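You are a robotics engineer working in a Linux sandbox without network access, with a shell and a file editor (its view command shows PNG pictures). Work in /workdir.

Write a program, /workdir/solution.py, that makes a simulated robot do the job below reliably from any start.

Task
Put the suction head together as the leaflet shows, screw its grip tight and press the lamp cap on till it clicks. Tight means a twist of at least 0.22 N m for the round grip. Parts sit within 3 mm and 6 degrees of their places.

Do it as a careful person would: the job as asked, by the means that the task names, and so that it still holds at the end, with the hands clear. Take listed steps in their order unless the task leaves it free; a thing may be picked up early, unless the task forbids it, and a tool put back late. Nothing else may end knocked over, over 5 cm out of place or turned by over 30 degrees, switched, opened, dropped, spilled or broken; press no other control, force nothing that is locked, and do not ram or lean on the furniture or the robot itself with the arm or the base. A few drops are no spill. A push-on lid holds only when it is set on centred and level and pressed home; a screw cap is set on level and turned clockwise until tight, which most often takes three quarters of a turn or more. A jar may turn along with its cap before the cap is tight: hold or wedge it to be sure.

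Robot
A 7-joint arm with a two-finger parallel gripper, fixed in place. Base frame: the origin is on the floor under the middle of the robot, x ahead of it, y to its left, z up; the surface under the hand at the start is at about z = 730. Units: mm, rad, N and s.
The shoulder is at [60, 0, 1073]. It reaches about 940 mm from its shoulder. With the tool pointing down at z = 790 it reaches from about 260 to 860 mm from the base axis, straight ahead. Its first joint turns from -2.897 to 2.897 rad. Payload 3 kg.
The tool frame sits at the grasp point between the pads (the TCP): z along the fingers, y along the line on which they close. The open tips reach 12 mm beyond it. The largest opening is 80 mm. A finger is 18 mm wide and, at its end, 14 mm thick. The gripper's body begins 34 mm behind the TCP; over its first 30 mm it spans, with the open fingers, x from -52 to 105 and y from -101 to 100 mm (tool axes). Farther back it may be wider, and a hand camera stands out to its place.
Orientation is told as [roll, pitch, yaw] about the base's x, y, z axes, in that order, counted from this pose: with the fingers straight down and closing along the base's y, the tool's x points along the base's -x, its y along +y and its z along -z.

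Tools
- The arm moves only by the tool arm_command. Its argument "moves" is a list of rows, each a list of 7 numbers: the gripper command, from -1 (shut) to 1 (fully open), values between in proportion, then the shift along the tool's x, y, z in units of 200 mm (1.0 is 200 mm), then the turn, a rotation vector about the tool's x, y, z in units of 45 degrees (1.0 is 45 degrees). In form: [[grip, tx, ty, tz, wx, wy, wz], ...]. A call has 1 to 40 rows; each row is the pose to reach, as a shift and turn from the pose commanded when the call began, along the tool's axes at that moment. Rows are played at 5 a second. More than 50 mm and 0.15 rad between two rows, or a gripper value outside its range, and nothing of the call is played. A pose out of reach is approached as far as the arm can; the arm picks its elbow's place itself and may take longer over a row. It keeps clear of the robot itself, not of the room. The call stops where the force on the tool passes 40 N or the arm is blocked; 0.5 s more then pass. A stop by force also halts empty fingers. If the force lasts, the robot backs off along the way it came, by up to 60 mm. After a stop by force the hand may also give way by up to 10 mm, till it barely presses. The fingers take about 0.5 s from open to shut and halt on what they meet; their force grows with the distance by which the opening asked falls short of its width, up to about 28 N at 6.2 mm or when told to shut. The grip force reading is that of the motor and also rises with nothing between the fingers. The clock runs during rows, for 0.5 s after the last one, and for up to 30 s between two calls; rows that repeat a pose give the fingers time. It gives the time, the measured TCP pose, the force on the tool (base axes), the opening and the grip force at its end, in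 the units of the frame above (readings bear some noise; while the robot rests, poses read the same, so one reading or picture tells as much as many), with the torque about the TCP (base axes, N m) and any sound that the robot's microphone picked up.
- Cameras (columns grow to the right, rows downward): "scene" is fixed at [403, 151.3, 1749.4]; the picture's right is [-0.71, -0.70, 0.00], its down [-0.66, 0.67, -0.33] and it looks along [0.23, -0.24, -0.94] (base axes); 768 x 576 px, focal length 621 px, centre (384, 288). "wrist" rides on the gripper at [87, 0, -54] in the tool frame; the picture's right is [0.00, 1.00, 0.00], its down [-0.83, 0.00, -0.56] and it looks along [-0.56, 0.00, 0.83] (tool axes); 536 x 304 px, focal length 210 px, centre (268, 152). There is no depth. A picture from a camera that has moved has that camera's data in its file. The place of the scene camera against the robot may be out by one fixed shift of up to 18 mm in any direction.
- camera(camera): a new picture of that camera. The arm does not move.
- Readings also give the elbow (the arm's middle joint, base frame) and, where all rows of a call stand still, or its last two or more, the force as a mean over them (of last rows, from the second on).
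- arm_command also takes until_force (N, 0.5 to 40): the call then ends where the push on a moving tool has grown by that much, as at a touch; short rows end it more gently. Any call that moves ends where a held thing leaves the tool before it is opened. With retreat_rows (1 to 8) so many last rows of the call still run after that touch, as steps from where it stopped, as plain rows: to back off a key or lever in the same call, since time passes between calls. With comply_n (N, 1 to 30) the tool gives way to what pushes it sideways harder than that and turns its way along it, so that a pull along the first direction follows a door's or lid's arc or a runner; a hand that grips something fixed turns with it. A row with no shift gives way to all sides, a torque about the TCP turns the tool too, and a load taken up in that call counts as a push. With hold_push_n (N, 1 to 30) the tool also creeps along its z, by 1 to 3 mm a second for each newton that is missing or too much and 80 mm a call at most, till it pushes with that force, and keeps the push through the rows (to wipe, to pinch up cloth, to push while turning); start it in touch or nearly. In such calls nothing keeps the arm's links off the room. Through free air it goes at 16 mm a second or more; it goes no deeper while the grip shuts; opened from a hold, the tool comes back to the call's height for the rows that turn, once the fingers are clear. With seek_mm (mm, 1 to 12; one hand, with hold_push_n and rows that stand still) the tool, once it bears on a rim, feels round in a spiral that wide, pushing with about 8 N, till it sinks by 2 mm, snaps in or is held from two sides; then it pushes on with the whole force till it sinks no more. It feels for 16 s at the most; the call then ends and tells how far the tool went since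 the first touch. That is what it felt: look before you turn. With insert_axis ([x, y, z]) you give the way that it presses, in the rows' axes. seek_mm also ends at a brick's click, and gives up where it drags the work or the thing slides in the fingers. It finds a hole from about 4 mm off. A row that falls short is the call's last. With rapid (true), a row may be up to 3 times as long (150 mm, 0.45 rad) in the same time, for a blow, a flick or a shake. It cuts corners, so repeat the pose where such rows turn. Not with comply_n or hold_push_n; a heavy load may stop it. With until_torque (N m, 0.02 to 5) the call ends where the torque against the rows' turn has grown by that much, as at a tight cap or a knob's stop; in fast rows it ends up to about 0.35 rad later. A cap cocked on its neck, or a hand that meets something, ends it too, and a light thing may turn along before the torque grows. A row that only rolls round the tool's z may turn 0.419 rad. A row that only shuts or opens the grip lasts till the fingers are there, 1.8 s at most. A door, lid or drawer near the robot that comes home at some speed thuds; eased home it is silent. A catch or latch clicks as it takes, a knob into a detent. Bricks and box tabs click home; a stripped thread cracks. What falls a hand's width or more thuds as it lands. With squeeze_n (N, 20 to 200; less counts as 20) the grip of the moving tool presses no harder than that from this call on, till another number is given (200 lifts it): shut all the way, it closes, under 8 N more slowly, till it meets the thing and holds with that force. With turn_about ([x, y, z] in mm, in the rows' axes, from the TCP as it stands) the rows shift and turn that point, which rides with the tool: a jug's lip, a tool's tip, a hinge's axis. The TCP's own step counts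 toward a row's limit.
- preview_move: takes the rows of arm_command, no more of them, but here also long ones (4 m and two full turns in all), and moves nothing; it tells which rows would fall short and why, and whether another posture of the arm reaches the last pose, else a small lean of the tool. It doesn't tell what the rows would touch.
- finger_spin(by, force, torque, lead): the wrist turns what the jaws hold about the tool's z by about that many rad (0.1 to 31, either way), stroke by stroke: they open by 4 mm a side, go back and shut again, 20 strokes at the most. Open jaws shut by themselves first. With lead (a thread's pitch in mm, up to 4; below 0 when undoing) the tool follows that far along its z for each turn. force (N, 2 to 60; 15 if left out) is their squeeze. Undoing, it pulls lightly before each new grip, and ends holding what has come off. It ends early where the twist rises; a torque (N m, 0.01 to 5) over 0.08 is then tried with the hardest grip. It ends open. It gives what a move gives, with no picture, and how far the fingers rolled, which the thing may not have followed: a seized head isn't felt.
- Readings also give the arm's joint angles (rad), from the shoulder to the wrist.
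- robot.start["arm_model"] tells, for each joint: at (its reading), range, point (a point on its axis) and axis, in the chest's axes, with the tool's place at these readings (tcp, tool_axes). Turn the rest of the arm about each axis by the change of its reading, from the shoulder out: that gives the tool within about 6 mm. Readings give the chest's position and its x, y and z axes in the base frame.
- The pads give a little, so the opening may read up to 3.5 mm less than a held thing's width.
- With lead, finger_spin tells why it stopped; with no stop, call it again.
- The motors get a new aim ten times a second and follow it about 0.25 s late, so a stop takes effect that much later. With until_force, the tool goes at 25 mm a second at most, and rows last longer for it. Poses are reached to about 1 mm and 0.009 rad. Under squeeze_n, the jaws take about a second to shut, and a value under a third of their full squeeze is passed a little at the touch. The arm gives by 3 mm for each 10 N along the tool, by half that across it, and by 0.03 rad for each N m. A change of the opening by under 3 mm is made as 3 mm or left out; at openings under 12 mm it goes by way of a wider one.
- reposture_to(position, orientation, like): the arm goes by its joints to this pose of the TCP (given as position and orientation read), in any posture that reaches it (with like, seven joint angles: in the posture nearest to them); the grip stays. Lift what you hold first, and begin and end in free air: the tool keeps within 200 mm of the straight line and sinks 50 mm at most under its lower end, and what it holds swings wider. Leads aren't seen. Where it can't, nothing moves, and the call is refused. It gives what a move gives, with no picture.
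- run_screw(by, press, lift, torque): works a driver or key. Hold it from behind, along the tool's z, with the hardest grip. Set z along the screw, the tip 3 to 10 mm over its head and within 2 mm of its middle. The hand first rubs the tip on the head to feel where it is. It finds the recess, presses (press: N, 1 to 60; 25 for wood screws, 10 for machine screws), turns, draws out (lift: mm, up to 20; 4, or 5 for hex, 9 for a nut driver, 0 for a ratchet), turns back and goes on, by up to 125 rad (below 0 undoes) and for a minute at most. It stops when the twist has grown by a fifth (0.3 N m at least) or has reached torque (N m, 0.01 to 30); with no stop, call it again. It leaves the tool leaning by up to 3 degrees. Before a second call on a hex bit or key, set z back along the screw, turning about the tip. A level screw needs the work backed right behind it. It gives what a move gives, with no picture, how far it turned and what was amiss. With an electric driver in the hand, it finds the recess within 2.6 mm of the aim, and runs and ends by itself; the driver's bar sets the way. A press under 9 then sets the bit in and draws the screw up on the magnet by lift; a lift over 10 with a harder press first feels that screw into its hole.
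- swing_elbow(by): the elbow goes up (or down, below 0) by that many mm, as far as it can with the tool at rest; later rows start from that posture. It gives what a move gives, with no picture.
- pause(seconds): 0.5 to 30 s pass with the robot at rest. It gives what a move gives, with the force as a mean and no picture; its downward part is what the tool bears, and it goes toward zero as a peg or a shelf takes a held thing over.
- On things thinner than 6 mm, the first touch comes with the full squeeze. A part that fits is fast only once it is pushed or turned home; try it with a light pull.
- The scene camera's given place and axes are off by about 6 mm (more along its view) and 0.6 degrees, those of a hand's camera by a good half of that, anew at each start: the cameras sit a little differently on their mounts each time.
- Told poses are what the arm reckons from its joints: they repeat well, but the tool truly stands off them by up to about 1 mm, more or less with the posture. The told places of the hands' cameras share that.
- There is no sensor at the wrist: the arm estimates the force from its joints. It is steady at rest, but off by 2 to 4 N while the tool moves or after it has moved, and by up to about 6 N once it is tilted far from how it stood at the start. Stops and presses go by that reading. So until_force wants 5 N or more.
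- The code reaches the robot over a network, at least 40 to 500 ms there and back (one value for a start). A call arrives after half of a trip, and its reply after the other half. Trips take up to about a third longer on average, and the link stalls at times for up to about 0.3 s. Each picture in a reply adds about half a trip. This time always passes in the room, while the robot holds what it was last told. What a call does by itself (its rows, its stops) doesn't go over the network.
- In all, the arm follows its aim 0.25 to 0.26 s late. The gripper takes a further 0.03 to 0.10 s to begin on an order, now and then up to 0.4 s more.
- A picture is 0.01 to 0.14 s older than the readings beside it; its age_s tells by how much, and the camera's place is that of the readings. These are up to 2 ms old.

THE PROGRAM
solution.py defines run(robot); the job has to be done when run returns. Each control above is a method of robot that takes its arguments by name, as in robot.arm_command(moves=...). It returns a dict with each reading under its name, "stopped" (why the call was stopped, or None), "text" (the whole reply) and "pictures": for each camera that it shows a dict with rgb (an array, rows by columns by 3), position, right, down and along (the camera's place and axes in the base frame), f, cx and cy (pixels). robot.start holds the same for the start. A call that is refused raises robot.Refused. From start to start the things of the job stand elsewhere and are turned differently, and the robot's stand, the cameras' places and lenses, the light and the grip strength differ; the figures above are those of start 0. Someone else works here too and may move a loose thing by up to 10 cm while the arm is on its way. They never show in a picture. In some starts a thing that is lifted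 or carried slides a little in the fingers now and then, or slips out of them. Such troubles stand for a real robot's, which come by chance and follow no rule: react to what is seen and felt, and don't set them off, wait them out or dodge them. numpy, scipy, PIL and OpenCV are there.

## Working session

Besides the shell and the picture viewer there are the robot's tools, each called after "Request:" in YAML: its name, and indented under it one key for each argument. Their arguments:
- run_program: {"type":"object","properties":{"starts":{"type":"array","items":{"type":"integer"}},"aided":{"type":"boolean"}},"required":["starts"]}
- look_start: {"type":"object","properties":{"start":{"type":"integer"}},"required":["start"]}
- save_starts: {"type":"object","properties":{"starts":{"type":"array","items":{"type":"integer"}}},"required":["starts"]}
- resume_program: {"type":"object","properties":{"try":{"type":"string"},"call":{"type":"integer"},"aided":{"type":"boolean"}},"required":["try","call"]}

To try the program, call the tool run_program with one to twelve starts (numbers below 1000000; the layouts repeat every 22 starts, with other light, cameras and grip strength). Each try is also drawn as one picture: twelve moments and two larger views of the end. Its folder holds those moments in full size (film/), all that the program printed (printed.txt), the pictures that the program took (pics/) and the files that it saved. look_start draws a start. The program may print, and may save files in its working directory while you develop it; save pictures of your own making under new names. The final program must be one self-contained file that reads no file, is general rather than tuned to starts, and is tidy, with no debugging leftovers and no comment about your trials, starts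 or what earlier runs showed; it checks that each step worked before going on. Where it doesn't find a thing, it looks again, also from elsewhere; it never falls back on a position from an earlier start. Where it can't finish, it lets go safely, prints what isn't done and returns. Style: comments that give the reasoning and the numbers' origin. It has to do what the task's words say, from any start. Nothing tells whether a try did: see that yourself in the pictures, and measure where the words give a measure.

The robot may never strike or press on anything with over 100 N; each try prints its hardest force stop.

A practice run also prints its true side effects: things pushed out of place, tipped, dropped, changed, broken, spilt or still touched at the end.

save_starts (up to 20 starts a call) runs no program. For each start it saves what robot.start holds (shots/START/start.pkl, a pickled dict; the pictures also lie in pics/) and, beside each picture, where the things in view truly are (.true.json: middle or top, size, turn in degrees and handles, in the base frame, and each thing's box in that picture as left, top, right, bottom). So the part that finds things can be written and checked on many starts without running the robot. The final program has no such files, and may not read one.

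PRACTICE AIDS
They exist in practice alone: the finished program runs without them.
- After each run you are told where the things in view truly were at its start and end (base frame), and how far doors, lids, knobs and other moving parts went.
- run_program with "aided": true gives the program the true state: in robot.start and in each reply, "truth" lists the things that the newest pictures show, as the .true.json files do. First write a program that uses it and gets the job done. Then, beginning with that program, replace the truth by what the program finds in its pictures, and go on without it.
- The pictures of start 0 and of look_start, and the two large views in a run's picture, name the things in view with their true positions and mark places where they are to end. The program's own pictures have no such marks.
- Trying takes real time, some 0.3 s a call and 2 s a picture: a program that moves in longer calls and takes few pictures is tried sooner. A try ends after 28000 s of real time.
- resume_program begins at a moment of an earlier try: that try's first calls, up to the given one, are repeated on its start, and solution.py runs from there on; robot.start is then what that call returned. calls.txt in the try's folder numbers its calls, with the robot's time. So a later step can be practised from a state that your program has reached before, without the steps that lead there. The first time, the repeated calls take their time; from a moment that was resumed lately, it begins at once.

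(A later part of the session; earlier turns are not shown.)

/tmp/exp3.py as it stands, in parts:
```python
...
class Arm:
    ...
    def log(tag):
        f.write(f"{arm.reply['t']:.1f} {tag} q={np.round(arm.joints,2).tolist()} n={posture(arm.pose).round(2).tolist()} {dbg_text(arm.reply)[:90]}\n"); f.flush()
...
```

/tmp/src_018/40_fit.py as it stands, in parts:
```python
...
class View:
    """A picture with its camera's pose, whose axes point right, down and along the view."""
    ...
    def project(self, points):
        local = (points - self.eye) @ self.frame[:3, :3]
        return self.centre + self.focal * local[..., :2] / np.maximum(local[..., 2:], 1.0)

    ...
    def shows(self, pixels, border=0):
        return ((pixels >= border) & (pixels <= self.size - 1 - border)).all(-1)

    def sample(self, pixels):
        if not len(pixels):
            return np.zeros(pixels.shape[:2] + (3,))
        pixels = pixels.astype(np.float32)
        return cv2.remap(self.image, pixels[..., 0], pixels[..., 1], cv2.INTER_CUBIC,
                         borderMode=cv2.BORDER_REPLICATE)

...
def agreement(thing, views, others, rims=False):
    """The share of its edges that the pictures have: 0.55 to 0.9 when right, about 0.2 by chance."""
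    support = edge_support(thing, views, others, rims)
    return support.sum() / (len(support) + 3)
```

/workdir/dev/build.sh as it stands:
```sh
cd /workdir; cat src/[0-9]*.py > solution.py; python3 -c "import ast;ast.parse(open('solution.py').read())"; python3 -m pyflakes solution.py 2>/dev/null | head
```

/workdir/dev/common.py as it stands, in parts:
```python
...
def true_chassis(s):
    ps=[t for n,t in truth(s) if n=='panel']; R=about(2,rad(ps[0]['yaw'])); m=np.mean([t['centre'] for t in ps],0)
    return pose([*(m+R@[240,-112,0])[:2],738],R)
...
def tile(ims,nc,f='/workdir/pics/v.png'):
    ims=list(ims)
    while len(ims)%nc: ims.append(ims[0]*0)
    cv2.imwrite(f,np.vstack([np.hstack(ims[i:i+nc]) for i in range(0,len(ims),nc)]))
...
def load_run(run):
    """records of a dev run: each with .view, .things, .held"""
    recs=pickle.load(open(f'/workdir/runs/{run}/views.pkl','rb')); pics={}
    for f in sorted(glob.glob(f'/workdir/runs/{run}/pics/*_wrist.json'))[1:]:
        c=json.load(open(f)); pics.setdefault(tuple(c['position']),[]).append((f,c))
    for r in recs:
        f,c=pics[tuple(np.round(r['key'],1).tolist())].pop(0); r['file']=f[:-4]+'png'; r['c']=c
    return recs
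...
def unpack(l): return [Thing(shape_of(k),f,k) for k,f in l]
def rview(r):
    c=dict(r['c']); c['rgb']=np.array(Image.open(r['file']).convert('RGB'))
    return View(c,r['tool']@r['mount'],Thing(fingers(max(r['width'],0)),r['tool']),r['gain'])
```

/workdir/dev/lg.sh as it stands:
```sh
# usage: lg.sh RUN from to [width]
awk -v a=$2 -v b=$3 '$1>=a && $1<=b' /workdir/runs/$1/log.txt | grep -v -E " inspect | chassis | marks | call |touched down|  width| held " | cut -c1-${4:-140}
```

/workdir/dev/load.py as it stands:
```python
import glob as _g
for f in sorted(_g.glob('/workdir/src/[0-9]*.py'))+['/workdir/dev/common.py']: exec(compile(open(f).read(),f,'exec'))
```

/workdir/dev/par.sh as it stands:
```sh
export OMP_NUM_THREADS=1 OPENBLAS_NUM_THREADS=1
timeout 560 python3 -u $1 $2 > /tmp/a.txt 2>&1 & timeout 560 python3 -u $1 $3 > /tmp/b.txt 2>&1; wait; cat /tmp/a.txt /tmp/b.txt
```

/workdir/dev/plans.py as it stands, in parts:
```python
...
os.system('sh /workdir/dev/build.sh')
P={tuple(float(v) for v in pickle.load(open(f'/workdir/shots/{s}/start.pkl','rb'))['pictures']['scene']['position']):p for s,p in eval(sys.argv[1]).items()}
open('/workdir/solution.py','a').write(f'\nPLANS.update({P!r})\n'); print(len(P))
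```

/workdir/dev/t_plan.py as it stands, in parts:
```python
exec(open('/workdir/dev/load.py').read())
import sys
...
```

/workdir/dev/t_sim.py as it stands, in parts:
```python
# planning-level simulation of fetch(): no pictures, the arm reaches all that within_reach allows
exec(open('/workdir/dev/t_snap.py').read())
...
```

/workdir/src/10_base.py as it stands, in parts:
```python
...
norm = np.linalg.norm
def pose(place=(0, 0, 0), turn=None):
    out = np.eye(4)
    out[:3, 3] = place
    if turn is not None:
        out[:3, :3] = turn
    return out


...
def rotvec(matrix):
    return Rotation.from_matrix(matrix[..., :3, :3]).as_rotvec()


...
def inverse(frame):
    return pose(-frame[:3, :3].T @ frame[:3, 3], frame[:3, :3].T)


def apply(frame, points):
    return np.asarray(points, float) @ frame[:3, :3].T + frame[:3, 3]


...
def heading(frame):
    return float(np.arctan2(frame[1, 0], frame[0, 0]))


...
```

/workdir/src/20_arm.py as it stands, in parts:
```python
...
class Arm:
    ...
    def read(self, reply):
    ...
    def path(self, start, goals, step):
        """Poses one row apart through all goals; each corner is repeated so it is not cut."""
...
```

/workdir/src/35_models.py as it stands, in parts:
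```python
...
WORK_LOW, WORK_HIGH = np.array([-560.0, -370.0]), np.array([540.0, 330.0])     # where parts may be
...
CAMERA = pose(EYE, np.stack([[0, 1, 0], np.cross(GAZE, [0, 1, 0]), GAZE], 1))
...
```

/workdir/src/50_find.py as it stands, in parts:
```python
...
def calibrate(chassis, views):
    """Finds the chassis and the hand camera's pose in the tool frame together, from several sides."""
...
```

```bash
cd /workdir; sh dev/lg.sh 023_start56 560 1100 150 | head -120; cat dev/common.py
```

```text
562   before grip [-0.33,-0.87,-0.05] 0.46
572  put down cell@[584.1,341.2,751.6]/97 yaw 90.00 tilt 24.02
610    heard thud
610 STEP cell 8.00 shaken
628 STEP cell 8.00 
746   find  cell@[514.9,-76.6,771.6]/0 1920.13 0.72
746  grasp cell@[514.9,-76.6,771.6]/0 pitch 15 at [0.0,0.0,55.7] w 18 36 yaw 66 tilt 15 gap 15 strain 0.78
755   before grip [0.19,0.8,-0.1] 0.70
769  seating yaw 89.48 short 0 gap 7.27
781   lowered left -0.29 off [-0.44,0.58] [0.1,2.0,1.8] 
785   seated [-1.26,0.76,0.08] 1.37 0.67
785 STEP cell 29.00 
787   unwind [-0.69,0.55,0.63,2.1,-0.09,0.61,-1.61]
792    reposture [-0.03,0.25,0.02,1.93,-0.0,0.96,-0.78]
910   find  cell@[618.3,-197.1,771.3]/180 1784.68 0.64
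910   find  cell@[561.6,-332.1,771.0]/180 76.38 0.74
910   unwind [-1.12,0.57,0.78,2.07,-0.61,0.74,-0.4]
916    reposture [-0.35,0.25,0.0,1.93,-0.0,0.96,-0.78]
916  grasp cell@[618.3,-197.1,771.3]/180 pitch 128 at [-2.7,1.7,20.5] w 18 36 yaw 11 tilt 52 gap 15 strain 0.77
932   before grip [-0.05,0.45,-0.03] 0.59
943  put down cell@[584.1,341.2,754.2]/102 yaw 90.00 tilt 24.90
1001   find  cell@[583.6,342.5,748.1]/90 1748.15 0.80
1001   unwind [0.18,0.91,0.65,1.4,-0.62,1.28,-3.24]
1010    reposture [0.61,0.24,0.0,1.94,-0.0,0.96,-0.78]
1010  grasp cell@[583.6,342.5,748.1]/90 pitch 45 at [-7.4,0.0,57.0] w 18 36 yaw -90 tilt 45 gap 9.90 strain 0.85
1034   before grip [0.66,-0.63,0.15] 0.79
1046  put down cell@[603.4,261.0,771.3]/0 yaw 210.00 tilt 45.19
1083   find  cell@[602.6,262.2,772.0]/0 1562.00 0.60
1083  grasp cell@[602.6,262.2,772.0]/0 pitch 0 at [0.0,0.0,57.8] w 18 36 yaw 59 tilt 0 gap 15 strain 0.49
1091   before grip [0.06,0.42,-0.42] 0.64
import glob,json,pickle,re,os,time
from PIL import Image
NAMES={'dust cup':'cup','filter cartridge':'filter','motor mount':'mount','fan motor':'motor','impeller':'impeller','battery cell':'cell','contact bar':'bar','end panel':'panel','head cover':'cover','round grip':'grip','lamp cap':'cap'}
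NOMINAL=pose([87,0,-54],np.array([[0,1,0],[-.827,0,-.5622],[-.5622,0,.827]]).T)
def load_pics(run):
    out=[]
    for f in sorted(glob.glob(f'{run}/pics/*_wrist.json'))[1:]:
        c={k:(np.array(v) if isinstance(v,list) else v) for k,v in json.load(open(f)).items()}; c['rgb']=np.array(Image.open(f[:-4]+'png').convert('RGB')); out.append(c)
    return out
def mkview(c,mount=np.eye(4),width=80,gain=1.):
    v=View(c,mount,gain=gain); v.hand=Thing(fingers(width),v.told@inverse(NOMINAL)); return v
def truth(s):
    th={}
    for k in (s%22,s%22+22):
        for cam in ('scene','wrist'):
            f=f'/workdir/shots/{k}/pics/000_{cam}.true.json'
            if os.path.exists(f):
                for t in json.load(open(f))['things']:
                    if t['name'] in NAMES and not any(n==NAMES[t['name']] and norm(np.subtract(c,t['centre']))<5 for n,c in th): th[NAMES[t['name']],tuple(t['centre'])]=t
    return [(k[0],t) for k,t in th.items()]
def true_chassis(s):
    ps=[t for n,t in truth(s) if n=='panel']; R=about(2,rad(ps[0]['yaw'])); m=np.mean([t['centre'] for t in ps],0)
    return pose([*(m+R@[240,-112,0])[:2],738],R)
def draw(view,things,others=(),sc=2,col=(0,255,255)):
    im=cv2.resize(np.clip(view.image*1.4,0,255).astype(np.uint8)[...,::-1],None,fx=sc,fy=sc,interpolation=cv2.INTER_CUBIC)
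    for t in things:
        m=EdgeMatch(view,t,[o for o in others if o is not t],1.5)
        for u,w in zip(view.project(m.points),m.weights(1.2)): cv2.circle(im,(int((u[0]+.5)*sc),int((u[1]+.5)*sc)),1 if sc>2 else 0,col if w>.3 else (0,0,255),-1)
    return im
def tile(ims,nc,f='/workdir/pics/v.png'):
    ims=list(ims)
    while len(ims)%nc: ims.append(ims[0]*0)
    cv2.imwrite(f,np.vstack([np.hstack(ims[i:i+nc]) for i in range(0,len(ims),nc)]))
np.set_printoptions(suppress=True,linewidth=200)

def board_gain(c):
    v=View(c); m=colour_scores(v.image)[COLOUR['board']]>-.5
    return BOARD_RGB/np.median(v.image[m],0)

def load_run(run):
    """records of a dev run: each with .view, .things, .held"""
    recs=pickle.load(open(f'/workdir/runs/{run}/views.pkl','rb')); pics={}
    for f in sorted(glob.glob(f'/workdir/runs/{run}/pics/*_wrist.json'))[1:]:
        c=json.load(open(f)); pics.setdefault(tuple(c['position']),[]).append((f,c))
    for r in recs:
        f,c=pics[tuple(np.round(r['key'],1).tolist())].pop(0); r['file']=f[:-4]+'png'; r['c']=c
    return recs
def shape_of(k):
    return SHAPES.get(k) or dict({n:s for n,(s,_) in FIXTURES.items()},leaflet=LEAFLET[0],foot=WEDGE,wedge=WEDGE)[k]
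def unpack(l): return [Thing(shape_of(k),f,k) for k,f in l]
def rview(r):
    c=dict(r['c']); c['rgb']=np.array(Image.open(r['file']).convert('RGB'))
    return View(c,r['tool']@r['mount'],Thing(fingers(max(r['width'],0)),r['tool']),r['gain'])
```

```bash
cd /workdir; grep -n -E "^(57[2-9]|5[89][0-9]|6[0-2][0-9]) " runs/023_start56/log.txt | cut -c1-200; grep -E "TROUBLE" runs/023_start56/log.txt | cut -c1-150; cat runs/023_start56/printed.txt | cut -c1-300 | tail; sed -n '1,400p' runs/023_start56/calls.txt | awk '$0 ~ /./' | sed -n '195,250p' | cut -c1-200
```

```text
127:572    marks 0.57 [0.92,0.11,0.92,0.11] 21
128:572   held [-0.16,0.0,-0.01]r[0.0,0.0,0.0] 0.41 slid [-2.94,0.0,4.01]r[-0.0,-5.9,0.0] 0.75 0.06 SLID
129:572  put down cell@[584.1,341.2,751.6]/97 yaw 90.00 tilt 24.02
130:610    heard thud
131:610    STOP heard: thud | stopped in row 19: the held thing left the tool; the commanded pose is now the measured one [579.2,252.2,923.0] [0.1,-0.8,0.3]
132:610 TROUBLE cell stopped in row 19: the held thing left the tool; the commanded pose is
133:610 STEP cell 8.00 shaken
134:610   call 345
135:628   chassis [0.07,-0.08,0.3]r[0.0,-0.0,-0.0] 0.82
136:628   chassis [0.21,-0.01,0.11]r[-0.0,0.0,0.0] 0.82
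137:628   inspect mount 30 0.81
138:628   inspect cup 117 0.67
139:628   inspect motor 44 0.64
140:628   inspect filter 108 0.78
141:628   inspect impeller 230 0.88
142:628 STEP cell 8.00 
143:628   call 357
610 TROUBLE cell stopped in row 19: the held thing left the tool; the commanded pose is
1570 TROUBLE cell no cell is to be found
1700 TROUBLE cell no cell is to be found
1828 TROUBLE cell no cell is to be found
1957 TROUBLE cell no cell is to be found
2086 TROUBLE cell no cell is to be found
2215 TROUBLE cell no cell is to be found
Stopped: no cell is to be found. Not done: cell, bar, panel, panel, cover, grip, cap
195 358.3 s arm_command
196 360.0 s arm_command
197 361.4 s arm_command
198 364.4 s arm_command
199 366.0 s reposture_to
200 366.3 s preview_move
201 368.7 s arm_command
202 369.9 s pause
203 370.2 s camera
204 370.6 s preview_move
205 374.6 s arm_command
206 375.9 s pause
207 376.1 s camera
208 386.6 s preview_move
209 391.2 s arm_command
210 392.5 s pause
211 392.7 s camera
212 394.1 s arm_command
213 395.3 s arm_command
214 397.8 s arm_command
215 399.1 s arm_command
216 400.4 s pause
217 400.7 s camera
218 402.9 s arm_command
219 404.3 s pause
220 404.5 s camera
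221 405.0 s preview_move
222 408.0 s arm_command
223 409.3 s pause
224 409.5 s camera
225 410.9 s arm_command
226 412.2 s pause
227 412.4 s camera
228 413.8 s arm_command
229 416.1 s arm_command
230 417.5 s arm_command
231 419.1 s arm_command
232 420.3 s pause
233 420.7 s camera
234 422.3 s arm_command
235 422.6 s preview_move
236 426.2 s arm_command
237 427.6 s pause
238 427.8 s camera
239 428.3 s preview_move
240 432.3 s arm_command
241 433.6 s pause
242 433.9 s camera
243 435.8 s preview_move
244 438.0 s arm_command
245 439.3 s pause
246 439.5 s camera
247 440.9 s arm_command
248 442.2 s arm_command
249 443.4 s arm_command
250 445.3 s arm_command
```

```bash
cd /workdir; ls runs/023_start56 | grep -v "^o[0-9]" ; ls runs/023_start56/film; cat src/30_shapes.py | sed -n 1,223p
```

```text
calls.txt
film
film.png
log.txt
pics
printed.txt
snaps.pkl
solution.py
views.pkl
00_0s.png
01_53s.png
02_134s.png
03_213s.png
04_366s.png
05_507s.png
06_802s.png
07_1040s.png
08_1279s.png
09_1578s.png
10_1846s.png
11_2227s.png


# ----------------------------------------------------------------------------------------------
# Shapes: every thing is a few rods and boxes in its own frame, with the origin under its middle.
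# ----------------------------------------------------------------------------------------------

def spread(low, high, gap):
    """Middles of equal steps of about that gap, and the step's length."""
    count = max(1, int(round((high - low) / gap)))
    return low + (np.arange(count) + 0.5) * (high - low) / count, (high - low) / count


def slab(origin, rays, low, high):
    """Where rays enter and leave the space between two planes, as multiples of the rays."""
    rays = np.where(np.abs(rays) < 1e-9, 1e-9, rays)
    a, b = (low - origin) / rays, (high - origin) / rays
    return np.minimum(a, b), np.maximum(a, b)


class Rod:
    """An upright cylinder. One of no height is a mark on a face, such as a hole's mouth."""

    def __init__(self, radius, z0, z1, colour, x=0.0, top=None):
        self.radius, self.colour, self.top = radius, colour, top or colour
        self.flat = z1 == z0
        z0, z1 = (z0 - 0.1, z1 + 0.1) if self.flat else (z0, z1)
        self.axis = np.array([x, 0.0, 0.0])
        self.low, self.high = np.array([x - radius, -radius, z0]), np.array([x + radius, radius, z1])
        self.foot = max(z0, 1.5)                # every part's foot has a chamfer of that height

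    def ring(self, count):
        angles = (np.arange(count) + 0.5) * 2 * np.pi / count
        return np.stack([np.cos(angles), np.sin(angles), 0 * angles], 1)

    def corners(self):
        return np.vstack([self.axis + self.radius * self.ring(16) + z * UP
                          for z in (self.low[2], self.high[2])])

    def faces(self, gap):
        """Yields (points, normals, area for each point, colour)."""
        out = self.ring(max(6, int(2 * np.pi * self.radius / gap)))
        heights, step = spread(self.low[2], self.high[2], gap)
        for z in [] if self.flat else heights:
            yield (self.axis + self.radius * out + z * UP, out,
                   2 * np.pi * self.radius * step / len(out), self.colour)
        radii, step = spread(0, self.radius, gap)
        for r in radii:
            out = self.ring(max(3, int(2 * np.pi * r / gap)))
            for z, side, colour in ((self.low[2], -1, self.colour), (self.high[2], 1, self.top)):
                yield (self.axis + r * out + z * UP, 0 * out + side * UP,
                       2 * np.pi * r * step / len(out), colour)

    def edges(self, eye, gap):
        """Yields (points, tangents) of the rims and of the outline as seen from the eye."""
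        out = self.ring(max(20, int(2 * np.pi * self.radius / gap)))
        for z in [(self.low[2] + self.high[2]) / 2] if self.flat else [self.foot, self.high[2]]:
            yield self.axis + self.radius * out + z * UP, np.cross(UP, out)
        away = eye[:2] - self.axis[:2]
        if not self.flat and norm(away) > 1.5 * self.radius:
            heights = spread(self.foot, self.high[2], gap)[0][:, None] * UP
            for side in (1, -1):
                angle = np.arctan2(away[1], away[0]) + side * np.arccos(self.radius / norm(away))
                foot = self.axis + self.radius * np.array([np.cos(angle), np.sin(angle), 0])
                yield foot + heights, 0 * heights + UP

    def distance(self, points):
        out = np.stack([norm(points[..., :2] - self.axis[:2], axis=-1) - self.radius,
                        np.maximum(self.low[2] - points[..., 2], points[..., 2] - self.high[2])], -1)
        return norm(np.maximum(out, 0), axis=-1) + np.minimum(out.max(-1), 0)

    def crossing(self, origin, rays):
        enter, leave = slab(origin[2], rays[:, 2], self.foot, self.high[2])
        o, d = origin[:2] - self.axis[:2], rays[:, :2]
        a, b = (d * d).sum(1) + 1e-12, d @ o
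        root = np.sqrt(np.maximum(b * b - a * (o @ o - self.radius ** 2), 0))
        return np.maximum(enter, (-b - root) / a), np.minimum(leave, (-b + root) / a)


class Box:
    """A box given by its spans along x, y and z. One of no height is a mark on a face."""

    def __init__(self, xs, ys, zs, colour):
        self.colour = colour
        self.flat = zs[0] == zs[1]
        spans = np.sort([xs, ys, np.add(zs, (-0.1, 0.1)) if self.flat else zs], axis=1).astype(float)
        self.low, self.high = spans[:, 0], spans[:, 1]

    def corners(self):
        return np.array(list(itertools.product(*zip(self.low, self.high))))

    def grid(self, gap, fixed):
        """Points over the axes that are not fixed, and the measure that each stands for."""
        spans = [([fixed[k]], 1) if k in fixed else spread(self.low[k], self.high[k], gap)
                 for k in range(3)]
        points = np.stack(np.meshgrid(*[s[0] for s in spans]), -1).reshape(-1, 3)
        return points, np.prod([s[1] for s in spans])

    def faces(self, gap):
        for k in [2] if self.flat else range(3):
            for side, bound in ((-1, self.low), (1, self.high)):
                points, area = self.grid(gap, {k: bound[k]})
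                yield points, 0 * points + side * np.eye(3)[k], area, self.colour

    def edges(self, eye, gap):
        for k in range(2 if self.flat else 3):
            i, j = [n for n in range(3) if n != k]
            bounds = [(self.low[n], self.high[n]) for n in (i, j)]
            if self.flat:
                bounds[1] = [np.mean(bounds[1])]
            for a, b in itertools.product(*bounds):
                points = self.grid(gap, {i: a, j: b})[0]
                yield points, 0 * points + np.eye(3)[k]

    def distance(self, points):
        out = np.maximum(self.low - points, points - self.high)
        return norm(np.maximum(out, 0), axis=-1) + np.minimum(out.max(-1), 0)

    def crossing(self, origin, rays):
        enter, leave = slab(origin, rays, self.low, self.high)
        return enter.max(1), leave.min(1)


class Plate(Box):
    """A box whose outline has its two top corners rounded by 6 mm."""

    def edges(self, eye, gap):
        for points, tangents in super().edges(eye, gap):
            out = points - np.clip(points, self.low + [0, 6, 0], self.high - [0, 6, 6])
            corner = (np.abs(out[:, 1:]) > 0).all(1)
            points[corner] += 6 * unit(out[corner]) - out[corner]
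            keep = ~corner | (tangents[:, 0] == 0)
            tangents[corner] = np.cross([1, 0, 0], unit(out[corner]))
            yield points[keep], tangents[keep]


class Shape:
    def __init__(self, *solids):
        self.solids = solids
        self.corners = np.vstack([s.corners() for s in solids])
        self.low, self.high = self.corners.min(0), self.corners.max(0)
        self.middle, self.reach = (self.low + self.high) / 2, norm(self.high - self.low) / 2
        self.round = all(isinstance(s, Rod) for s in solids)
        self.colours = {s.colour for s in solids}
        self.skins = {}

    def skin(self, gap):
        """Points on the outer surface with their normals, areas and colours."""
        if gap not in self.skins:
            rows = [(p, n, np.full(len(p), a), np.full(len(p), COLOUR[c]))
                    for s in self.solids for p, n, a, c in s.faces(gap)]
            points, normals, areas, colours = (np.concatenate(r) for r in zip(*rows))
            outer = self.distance(points + 0.05 * normals) > 0
            self.skins[gap] = points[outer], normals[outer], areas[outer], colours[outer]
        return self.skins[gap]

    def crust(self):
        """Points all over the surface and close together on the edges, to test for clashes."""
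        rims = [points for solid in self.solids for points, _ in solid.edges(solid.low + 99 * UP, 3 + self.reach // 120)]
        return np.vstack([self.skin(7 + self.reach // 60)[0], *rims])

    def distance(self, points):
        return np.min([s.distance(points) for s in self.solids], axis=0)

    def resting_up(self, up):
        """Of the directions that point up when the shape lies on a side, the one nearest to this."""
        if self.round:
            return unit(up * ([0, 0, 1] if abs(up[2]) > 0.7 else [1, 1, 0]))
        return unit(up * np.eye(3)[np.abs(up).argmax()])

    def hides(self, eye, points):
        """Which points have a solid between them and the eye (both in the shape's frame)."""
        rays = points - eye
        slack = 0.8 / norm(rays, axis=1)        # a point on the surface does not hide itself
        hidden = np.zeros(len(points), bool)
        for solid in self.solids:
            if not solid.flat:
                enter, leave = solid.crossing(eye, rays)
                hidden |= np.minimum(leave, 1) - np.maximum(enter, 0) > slack
        return hidden

    def edges(self, eye, gap):
        """The edges that show from the eye: points and tangents."""
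        rows = [edge for solid in self.solids for edge in solid.edges(eye, gap)]
        points, tangents = (np.vstack(r) for r in zip(*rows))
        shown = ~self.hides(eye, points)
        return points[shown], tangents[shown]


class Thing:
    """A shape at a place."""

    def __init__(self, shape, frame, kind=None):
        self.shape, self.frame, self.kind = shape, frame, kind

    def at(self, frame):
        return Thing(self.shape, frame, self.kind)

    @property
    def middle(self):
        return apply(self.frame, self.shape.middle)

    @property
    def top(self):
        return apply(self.frame, self.shape.corners)[:, 2].max()

    @property
    def bottom(self):
        return apply(self.frame, self.shape.corners)[:, 2].min()

    def distance(self, points):
        return self.shape.distance(apply(inverse(self.frame), points))


def hidden(eye, points, things):
    """Which points lie behind one of the things, as seen from the eye."""
    out = np.zeros(len(points), bool)
    rays = unit(points - eye)
    for thing in things:
        if (norm(np.cross(rays, thing.middle - eye), axis=1) < thing.shape.reach).any():
            back = inverse(thing.frame)
            out |= thing.shape.hides(apply(back, eye), apply(back, points))
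    return out
```

View /workdir/runs/023_start56/film/11_2227s.png

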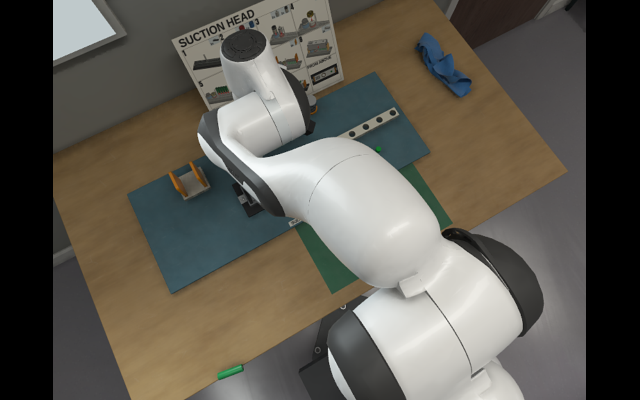

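```bash
cd /workdir; cat > /tmp/t1.py <<'E'
exec(open('/workdir/dev/load.py').read())
for s in range(0,22):
    ch=true_chassis(s)
    st=pickle.load(open(f'/workdir/shots/{s}/start.pkl','rb'))
    p=st['pictures']['scene']
    axes=np.stack([p['right'],p['down'],p['along']],1); v=View(p,pose(p['position'],axes))
    us,vs=np.meshgrid(np.arange(-1000,1000,4.),np.arange(-800,700,4.))
    P=apply(ch,np.stack([us,vs,0*us-8],-1)); px=v.project(P)
    im=v.sample(px)*v.shows(px)[...,None]
    im=np.clip(im*1.3,0,255).astype(np.uint8)[::-1,:,::-1].copy()
    a=((WORK_LOW-[-1000,-800])/4).astype(int); b=((WORK_HIGH-[-1000,-800])/4).astype(int)
    cv2.rectangle(im,(int(a[0]),375-int(a[1])),(int(b[0]),375-int(b[1])),(0,0,255),1)
    o=apply(inverse(ch),[0,0,738]); cv2.circle(im,(int((o[0]+1000)/4),375-int((o[1]+800)/4)),4,(255,0,255),-1)
    cv2.putText(im,str(s),(5,20),0,.7,(255,255,0),2)
    print(s,ch[:2,3].round(),np.degrees(heading(ch)).round(), o[:2].round())
    globals().setdefault('ims',[]).append(im)
tile(ims[:12],3)
print(apply(inverse(true_chassis(56)),[250,363,739]))
E
python3 /tmp/t1.py
```

```text
0 [640. -50.] -90.0 [ -50. -640.]
1 [640.  -0.] -90.0 [  -0. -640.]
2 [640. -50.] -90.0 [ -50. -640.]
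3 [640.  50.] -90.0 [  50. -640.]
4 [559. 417.] -45.0 [-100. -690.]
5 [488. 488.] -45.0 [   0. -690.]
6 [640. -50.] -90.0 [ -50. -640.]
7 [640.  -0.] -90.0 [  -0. -640.]
8 [640.  -0.] -90.0 [  -0. -640.]
9 [640. -50.] -90.0 [ -50. -640.]
10 [640. -50.] -90.0 [ -50. -640.]
11 [640.  50.] -90.0 [  50. -640.]
12 [640.  -0.] -90.0 [  -0. -640.]
13 [640. 100.] -90.0 [ 100. -640.]
14 [640.  -0.] -90.0 [  -0. -640.]
15 [640.  -0.] -90.0 [  -0. -640.]
16 [640.  50.] -90.0 [  50. -640.]
17 [524. 453.] -45.0 [ -50. -690.]
18 [690. 100.] -90.0 [ 100. -690.]
19 [640. -50.] -90.0 [ -50. -640.]
20 [640.  50.] -90.0 [  50. -640.]
21 [640.  -0.] -90.0 [  -0. -640.]
[-363. -390.    1.]
```

View /workdir/pics/v.png

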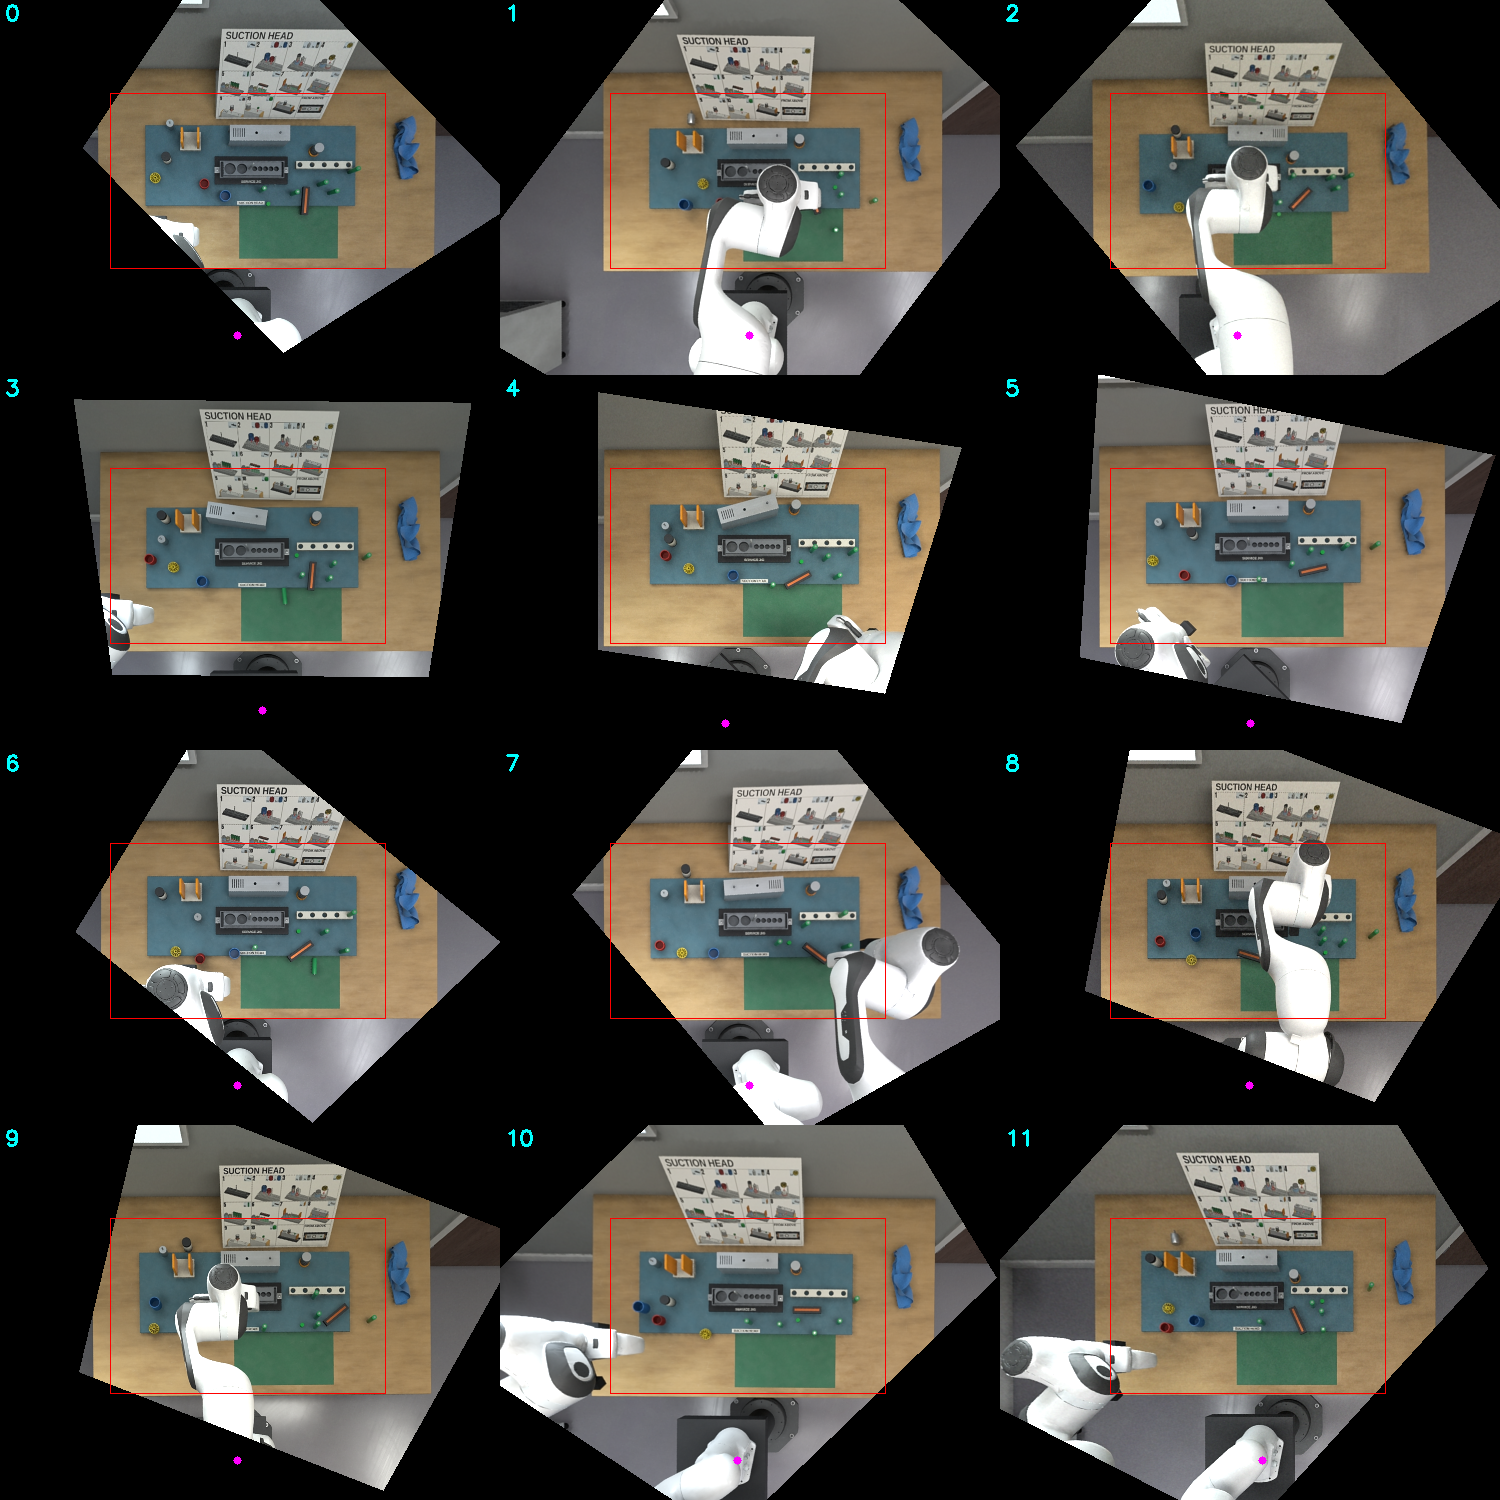

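```bash
cd /workdir; cat dev/resume.py; cat src/25_colours.py; cat > /tmp/t2.py <<'E'
import glob,re,collections,numpy as np
d=collections.defaultdict(list)
for f in glob.glob('/workdir/runs/023_*/log.txt')+glob.glob('/workdir/runs/018_*/log.txt'):
    if 'start65' in f: continue
    first=True
    for l in open(f):
        if 'STEP' in l: first=False
        m=re.match(r'\d+ +find (aloft)? (\w+)@\S+ (\S+) (\S+)',l)
        if m: d[m[2],first].append(float(m[4]))
for k in sorted(d): print(k,len(d[k]),np.sort(d[k])[:8],np.median(d[k]))
E
python3 /tmp/t2.py
```

```text
# usage: resume.py RUN CALL   -> builds solution.py that goes on from that snapshot
import sys,pickle,os
os.system('sh /workdir/dev/build.sh')
s=pickle.load(open(f'/workdir/runs/{sys.argv[1]}/snaps.pkl','rb')); n=int(sys.argv[2])
open('/workdir/solution.py','a').write(f"\nRESUME = {n}, pickle.loads({pickle.dumps(s[n])!r})\n"+''.join(a+'\n' for a in sys.argv[3:]))


# ----------------------------------------------------------------------------------------------
# Colours. Pictures are first scaled so that the board reads BOARD_RGB, which takes out the
# camera's cast. A colour is then one or more spans of ln(G/R), ln(B/G) and ln(brightness).
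# ----------------------------------------------------------------------------------------------

BOARD_RGB = np.array([62.0, 84.0, 90.0])
ANY = (-9, 9)
NEUTRAL = (-0.09, 0.14), (-0.15, 0.1)
COLOURS = dict(
    white=[(*NEUTRAL, (3.7, 9))],
    grey=[(*NEUTRAL, (3.8, 9))],
    dark=[(*NEUTRAL, (0, 4.35))],
    ribs=[(*NEUTRAL, (0, 4.7))],
    metal=[(*NEUTRAL, ANY)],
    red=[((-9, -0.42), (-0.28, 0.2), ANY)],
    blue=[((0.25, 9), (0.19, 9), ANY)],
    yellow=[((-0.26, 0.1), (-9, -0.52), ANY)],
    orange=[((-0.8, -0.28), (-9, -0.5), ANY)],
    # Glossy parts also mirror the wood under them, and they go pale in the lamp's glare.
    green=[((0.53, 9), (-9, -0.1), ANY), ((0.1, 9), (-9, -0.31), ANY), ((0.1, 9), (-9, -0.06), (4.7, 9))],
    copper=[((-0.8, -0.32), (-0.8, -0.2), ANY), ((-0.8, -0.1), (-0.9, -0.4), (5.0, 9))],
    board=[((0.16, 0.42), (-0.06, 0.18), ANY)],
    table=[((-0.3, -0.08), (-0.46, -0.2), ANY), ((0.3, 0.55), (-0.34, -0.14), ANY)])    # wood, mat
COLOUR = {name: index for index, name in enumerate(COLOURS)}
GREYS = slice(0, 5)
SOFTNESS = 0.05, 0.05, 0.2                      # about twice the grain of each measure


def colour_scores(image):
    """For each colour and pixel: from 1, well inside the colour's spans, to -1, well outside."""
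    image = np.maximum(image, 0) + 5            # the 5 calms the grain of dark pixels
    logs = np.log(image)
    measures = logs[..., 1] - logs[..., 0], logs[..., 2] - logs[..., 1], np.log(image.mean(-1))

    def depth_in(spans):
        return np.min([np.minimum(m - low, high - m) / soft
                       for m, (low, high), soft in zip(measures, spans, SOFTNESS)], 0)

    scores = np.array([np.max([depth_in(spans) for spans in choices], 0)
                       for choices in COLOURS.values()], np.float32).clip(-1, 1)
    scores[COLOUR['metal']] = scores[COLOUR['metal']].clip(-0.3, 1)     # it mirrors anything
    return scores
('bar', False) 19 [0.71 0.75 0.77 0.79 0.79 0.82 0.82 0.82] 0.83
('bar', True) 30 [0.58 0.6  0.64 0.64 0.68 0.7  0.7  0.71] 0.74
('cap', False) 14 [0.67 0.74 0.78 0.79 0.8  0.8  0.82 0.82] 0.82
('cap', True) 25 [0.56 0.59 0.59 0.62 0.62 0.63 0.68 0.72] 0.75
('cell', False) 114 [0.49 0.51 0.51 0.52 0.54 0.54 0.55 0.55] 0.68
('cell', True) 100 [0.43 0.47 0.48 0.5  0.5  0.51 0.51 0.53] 0.65
('cover', False) 15 [0.68 0.73 0.75 0.76 0.76 0.78 0.8  0.8 ] 0.8
('cover', True) 36 [0.11 0.12 0.22 0.22 0.23 0.24 0.27 0.29] 0.625
('cup', False) 12 [0.68 0.7  0.71 0.72 0.72 0.73 0.73 0.74] 0.73
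('cup', True) 22 [0.58 0.59 0.61 0.64 0.67 0.67 0.68 0.69] 0.71
('filter', False) 16 [0.67 0.67 0.75 0.78 0.79 0.8  0.8  0.81] 0.81
('filter', True) 22 [0.54 0.59 0.62 0.65 0.68 0.69 0.69 0.69] 0.745
('grip', False) 15 [0.55 0.56 0.57 0.59 0.59 0.62 0.67 0.69] 0.69
('grip', True) 28 [0.22 0.52 0.56 0.57 0.57 0.58 0.58 0.59] 0.645
('impeller', False) 12 [0.65 0.69 0.78 0.83 0.84 0.86 0.88 0.88] 0.87
('impeller', True) 23 [0.57 0.57 0.6  0.62 0.63 0.63 0.64 0.65] 0.72
('motor', False) 84 [0.24 0.27 0.45 0.46 0.47 0.48 0.48 0.49] 0.56
('motor', True) 21 [0.49 0.55 0.56 0.56 0.56 0.59 0.6  0.61] 0.62
('mount', False) 16 [0.68 0.79 0.79 0.82 0.82 0.83 0.85 0.86] 0.86
('mount', True) 23 [0.56 0.56 0.6  0.64 0.67 0.68 0.69 0.72] 0.78
('panel', False) 47 [0.7  0.7  0.71 0.72 0.73 0.73 0.73 0.73] 0.77
('panel', True) 47 [0.21 0.22 0.24 0.31 0.56 0.59 0.59 0.6 ] 0.7
```

```bash
cd /workdir; for d in runs/023_* runs/018_*; do awk '/STEP/{exit} /find/' $d/log.txt | awk -v d=$(basename $d) '$NF<0.5 || /aloft/{print d, $0}'; done | cut -c1-120; grep -m1 STEP runs/023_*/log.txt
```

```text
023_start56 58   find  motor@[871.6,206.0,744.3]/108 534.76 0.49
023_start58 59   find  cell@[468.9,-20.0,738.9]/90 4305.67 0.48
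023_start62 50   find  cell@[511.0,-98.0,738.7]/90 2215.87 0.47
023_start65 57   find  panel@[741.2,217.8,779.9]/0 7959.95 0.28
023_start65 57   find  panel@[766.6,257.8,766.4]/90 6839.69 0.37
023_start65 57   find  cup@[617.4,288.7,758.6]/0 5801.09 0.49
023_start65 57   find  cell@[461.0,1.0,738.3]/90 4189.47 0.43
023_start65 57   find  cap@[478.1,-266.5,736.0]/180 497.10 0.48
023_start65 57   find  motor@[753.9,311.9,764.7]/180 1088.38 0.38
023_start65 117   find  filter@[743.1,-219.8,764.3]/180 34.44 0.48
023_start65 117   find aloft filter@[743.4,-220.9,761.9]/3 71.59 0.47
023_start65 117   find aloft filter@[657.2,-232.7,749.1]/91 57.06 0.27
018_start0 165   find aloft bar@[577.1,230.3,794.5]/90 3016.20 0.74
018_start20 50   find  cell@[515.1,38.5,746.1]/90 854.24 0.43
018_start4 276   find  cover@[409.0,572.2,850.7]/90 11109.46 0.40
018_start4 276   find aloft cover@[397.1,583.7,872.4]/90 11848.85 0.50
018_start9 65   find  panel@[759.5,204.4,766.2]/90 8097.07 0.31
018_start9 65   find  panel@[758.5,206.3,751.1]/134 5329.99 0.24
018_start9 65   find  panel@[736.6,166.1,779.8]/0 8145.31 0.21
018_start9 65   find  grip@[746.6,170.2,763.5]/144 3150.57 0.22
018_start9 120   find aloft panel@[748.0,187.0,785.4]/60 13638.17 0.22
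018_start9 120   find aloft motor@[813.2,268.5,765.4]/2 898.60 0.60
018_start9 210   find aloft grip@[559.8,228.1,757.3]/93 2969.03 0.59
018_start9 392   find  cover@[641.6,164.8,849.5]/90 10369.84 0.34
018_start9 392   find  cover@[725.8,-119.6,774.7]/180 2004.76 0.11
018_start9 392   find aloft cover@[635.9,166.8,897.8]/90 11154.90 0.32
018_start9 392   find aloft cover@[731.7,-117.0,779.5]/111 2254.88 0.12
018_start9 434   find  cover@[643.3,159.1,849.7]/90 8373.35 0.24
018_start9 471   find  cover@[637.7,164.1,849.0]/90 15866.73 0.34
018_start9 471   find aloft cover@[639.7,169.8,856.5]/90 17012.50 0.29
018_start9 523   find  cover@[640.6,171.8,849.6]/90 14698.05 0.22
018_start9 523   find aloft cover@[636.6,165.4,849.6]/90 14188.30 0.27
018_start9 560   find aloft cover@[688.9,179.3,869.9]/142 1193859.84 0.22
018_start9 560   find aloft cover@[714.2,303.9,775.6]/67 12492.97 0.23
018_start9 560   find aloft grip@[559.5,228.3,757.1]/93 3579.34 0.60
018_start9 598   find aloft grip@[541.2,246.9,756.6]/93 2765.01 0.60
runs/023_start45/log.txt:52 STEP mount -41.00 
runs/023_start46/log.txt:48 STEP mount -41.00 
runs/023_start56/log.txt:58 STEP mount -41.00 
runs/023_start57/log.txt:55 STEP mount -41.00 
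runs/023_start58/log.txt:59 STEP mount -41.00 
runs/023_start59/log.txt:49 STEP mount -41.00 
runs/023_start60/log.txt:50 STEP mount -41.00 
runs/023_start61/log.txt:58 STEP mount -41.00 
runs/023_start62/log.txt:50 STEP mount -41.00 
runs/023_start63/log.txt:63 STEP mount -41.00 
runs/023_start64/log.txt:51 STEP mount -41.00 
runs/023_start65/log.txt:117 STEP mount -41.00 
```

```bash
cd /workdir; cat > /tmp/t3.py <<'E'
import sys
exec(open('/workdir/dev/load.py').read())
runs=sorted(os.path.basename(d) for d in glob.glob('/workdir/runs/0*') if os.path.exists(d+'/views.pkl') and os.path.basename(d)[:3] in ('016','017','018','023'))
for run in runs[int(sys.argv[1])::2]:
    try: recs=load_run(run)
    except Exception as e: print(run,'skip'); continue
    if len(recs)<10 or norm(recs[0]['mount']-CAMERA)>1e-6: continue
    s=int(run.split('start')[1]); T=true_chassis(s); out=[]
    for idx in ([0,1,2,3],[0,1,2,3,6,9]):
        views=[]
        for i in idx:
            r=dict(recs[i]); r['mount']=CAMERA; r['gain']=recs[5]['gain']; views.append(rview(r))
        ch=[t for t in unpack(recs[0]['things']) if t.kind=='chassis'][0]
        m=calibrate(ch,views); d=inverse(T)@ch.frame
        out.append(f"{d[:3,3].round(1)} yaw {np.degrees(heading(d)):.2f} rot {np.degrees(rotvec(inverse(CAMERA)@m)).round(2)} min {min(agreement(ch,[v],[]) for v in views):.2f}")
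    print(run,' | '.join(out),flush=True)
E
sh dev/par.sh /tmp/t3.py 0 1 | sort
```

```text
017_start24 [-1.2  0.5 -0.3] yaw -0.10 rot [-0.32  0.12  0.07] min 0.82 | [-1.2  0.5 -0.2] yaw 0.15 rot [-0.28  0.18 -0.18] min 0.82
017_start29 [-0.3  0.2 -0.3] yaw 0.40 rot [ 0.04  0.18 -0.68] min 0.84 | [-0.1  0.2 -0.3] yaw -0.02 rot [ 0.12  0.16 -0.21] min 0.81
017_start31 [-0.1  0.  -0.5] yaw 0.11 rot [-0.02 -0.02 -0.23] min 0.82 | [-0.1  0.1 -0.5] yaw 0.00 rot [-0.07 -0.05 -0.14] min 0.82
017_start32 [-0.9 -0.  -1. ] yaw -0.11 rot [ 0.28 -0.    0.23] min 0.80 | [-0.9 -0.1 -0.9] yaw 0.09 rot [0.38 0.04 0.03] min 0.79
017_start35 [-0.  -0.4 -0.7] yaw -0.18 rot [-0.13 -0.05  0.32] min 0.82 | [-0.  -0.4 -0.7] yaw -0.07 rot [-0.12 -0.07  0.19] min 0.82
017_start36 [ 0.1  0.2 -0.1] yaw -0.41 rot [ 0.15 -0.47  0.54] min 0.81 | [-0.1  0.2 -0.1] yaw -0.04 rot [ 0.25 -0.41  0.16] min 0.80
017_start38 [-0.3  0.1 -0.6] yaw -0.21 rot [ 0.36 -0.12  0.23] min 0.74 | [-0.4  0.1 -0.6] yaw -0.00 rot [ 0.29 -0.1   0.01] min 0.73
017_start39 [-0.3  0.6  0.8] yaw -0.03 rot [-0.15  0.2   0.33] min 0.75 | [-0.3  0.6  0.9] yaw -0.00 rot [-0.1   0.2   0.29] min 0.67
017_start40 [-0.6  1.1  0.7] yaw 0.50 rot [ 0.33  0.44 -0.67] min 0.71 | [-0.4  0.9  0.8] yaw -0.03 rot [ 0.29  0.27 -0.17] min 0.65
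017_start41 [ 0.3 -0.8 -0.5] yaw 0.37 rot [ 0.27  0.37 -0.35] min 0.83 | [ 0.4 -0.7 -0.6] yaw -0.04 rot [0.29 0.26 0.04] min 0.83
017_start6 [-1.5  0.6 -0.6] yaw -0.06 rot [0.02 0.18 0.11] min 0.80 | [-1.5  0.6 -0.4] yaw 0.15 rot [ 0.21  0.19 -0.13] min 0.71
017_start8 [-0.1 -0.  -0.4] yaw 0.10 rot [ 0.08  0.14 -0.05] min 0.81 | [-0.1 -0.  -0.4] yaw 0.02 rot [0.23 0.1  0.03] min 0.78
018_start0 [-0.2 -0.   0.3] yaw 0.30 rot [ 0.3   0.32 -0.36] min 0.83 | [-0.3 -0.   0.3] yaw -0.00 rot [ 0.28  0.22 -0.06] min 0.79
018_start18 [-0.2  0.2 -0.6] yaw -0.02 rot [-0.31  0.36 -0.11] min 0.78 | [-0.1  0.2 -0.5] yaw -0.09 rot [-0.19  0.37 -0.04] min 0.76
018_start20 [-0.7  0.1  0.1] yaw 0.15 rot [-0.09  0.16  0.03] min 0.76 | [-0.6  0.2  0.2] yaw -0.02 rot [-0.01  0.11  0.2 ] min 0.74
018_start24 [-1.2  0.5  0.5] yaw -0.15 rot [-0.29  0.13  0.12] min 0.81 | [-1.2  0.6  0.5] yaw 0.05 rot [-0.23  0.21 -0.06] min 0.79
018_start35 [ 0.1 -0.4 -0.8] yaw -0.17 rot [-0.11 -0.08  0.32] min 0.82 | [ 0.  -0.3 -0.8] yaw -0.00 rot [-0.12 -0.03  0.14] min 0.80
018_start38 [-0.2  0.2 -0.6] yaw 0.05 rot [ 0.3  -0.04 -0.03] min 0.71 | [-0.2  0.2 -0.6] yaw -0.02 rot [ 0.23 -0.08  0.04] min 0.71
018_start4 [0.2 0.4 0.2] yaw 0.01 rot [-0.01  0.1  -0.33] min 0.81 | [0.2 0.4 0.2] yaw -0.08 rot [-0.02  0.1  -0.24] min 0.81
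018_start7 [-0.3  0.1 -0.1] yaw 0.35 rot [ 0.36  0.56 -0.41] min 0.79 | [-0.3  0.2 -0.1] yaw -0.00 rot [ 0.35  0.54 -0.05] min 0.76
018_start9 [-0.1 -0.  -0.9] yaw 0.25 rot [ 0.28 -0.08  0.29] min 0.74 | [-0.1 -0.1 -0.9] yaw -0.00 rot [ 0.2  -0.16  0.53] min 0.66
023_start45 [-0.   0.1 -0.3] yaw 0.21 rot [ 0.12  0.03 -0.09] min 0.78 | [-0.   0.1 -0.3] yaw 0.10 rot [ 0.02 -0.03 -0.  ] min 0.72
023_start46 [ 0.6  0.2 -0.5] yaw -0.29 rot [-0.45 -0.08  0.46] min 0.79 | [ 0.5  0.2 -0.4] yaw -0.16 rot [-0.5  -0.04  0.31] min 0.80
023_start56 [-0.7  1.   0.7] yaw -0.53 rot [ 0.33 -0.32  0.38] min 0.84 | [-0.6  1.   0.8] yaw 0.06 rot [ 0.32 -0.19 -0.23] min 0.81
023_start57 [0.1 0.5 0.5] yaw 0.84 rot [-0.17  0.6  -0.9 ] min 0.82 | [0.2 0.5 0.6] yaw -0.05 rot [-0.06  0.36 -0.04] min 0.77
023_start58 [0.2 0.  0. ] yaw -0.36 rot [ 0.06 -0.48  0.43] min 0.80 | [ 0.2 -0.   0. ] yaw -0.05 rot [ 0.09 -0.33  0.14] min 0.78
023_start59 [ 0.3  0.4 -0.1] yaw -0.10 rot [0.22 0.05 0.17] min 0.81 | [ 0.3  0.4 -0. ] yaw -0.12 rot [0.24 0.08 0.19] min 0.81
023_start60 [0.4 1.  1.2] yaw 0.55 rot [ 0.2   0.51 -0.53] min 0.81 | [0.4 0.9 1.2] yaw -0.07 rot [0.19 0.34 0.08] min 0.81
023_start61 [ 0.4 -0.8 -0.2] yaw 0.02 rot [ 0.21 -0.11  0.13] min 0.83 | [ 0.4 -0.8 -0.3] yaw -0.10 rot [ 0.21 -0.11  0.25] min 0.83
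023_start62 [-0.6 -0.1 -0. ] yaw -0.11 rot [-0.1   0.06  0.15] min 0.76 | [-0.6 -0.2  0. ] yaw 0.00 rot [-0.14  0.08  0.03] min 0.63
023_start63 [-0.1  0.4  0.9] yaw 0.08 rot [ 0.16 -0.04 -0.11] min 0.80 | [-0.1  0.4  1. ] yaw -0.02 rot [ 0.09 -0.12 -0.04] min 0.75
023_start64 [-1.  -0.3 -0.5] yaw 0.14 rot [-0.05  0.26 -0.13] min 0.81 | [-1.  -0.3 -0.5] yaw 0.12 rot [-0.01  0.22 -0.14] min 0.75
023_start65 [-0.4 -0.5 -0.8] yaw -0.86 rot [ 0.11 -0.3   0.72] min 0.79 | [-0.6 -0.4 -0.8] yaw -0.13 rot [ 0.07 -0.11 -0.01] min 0.75
```

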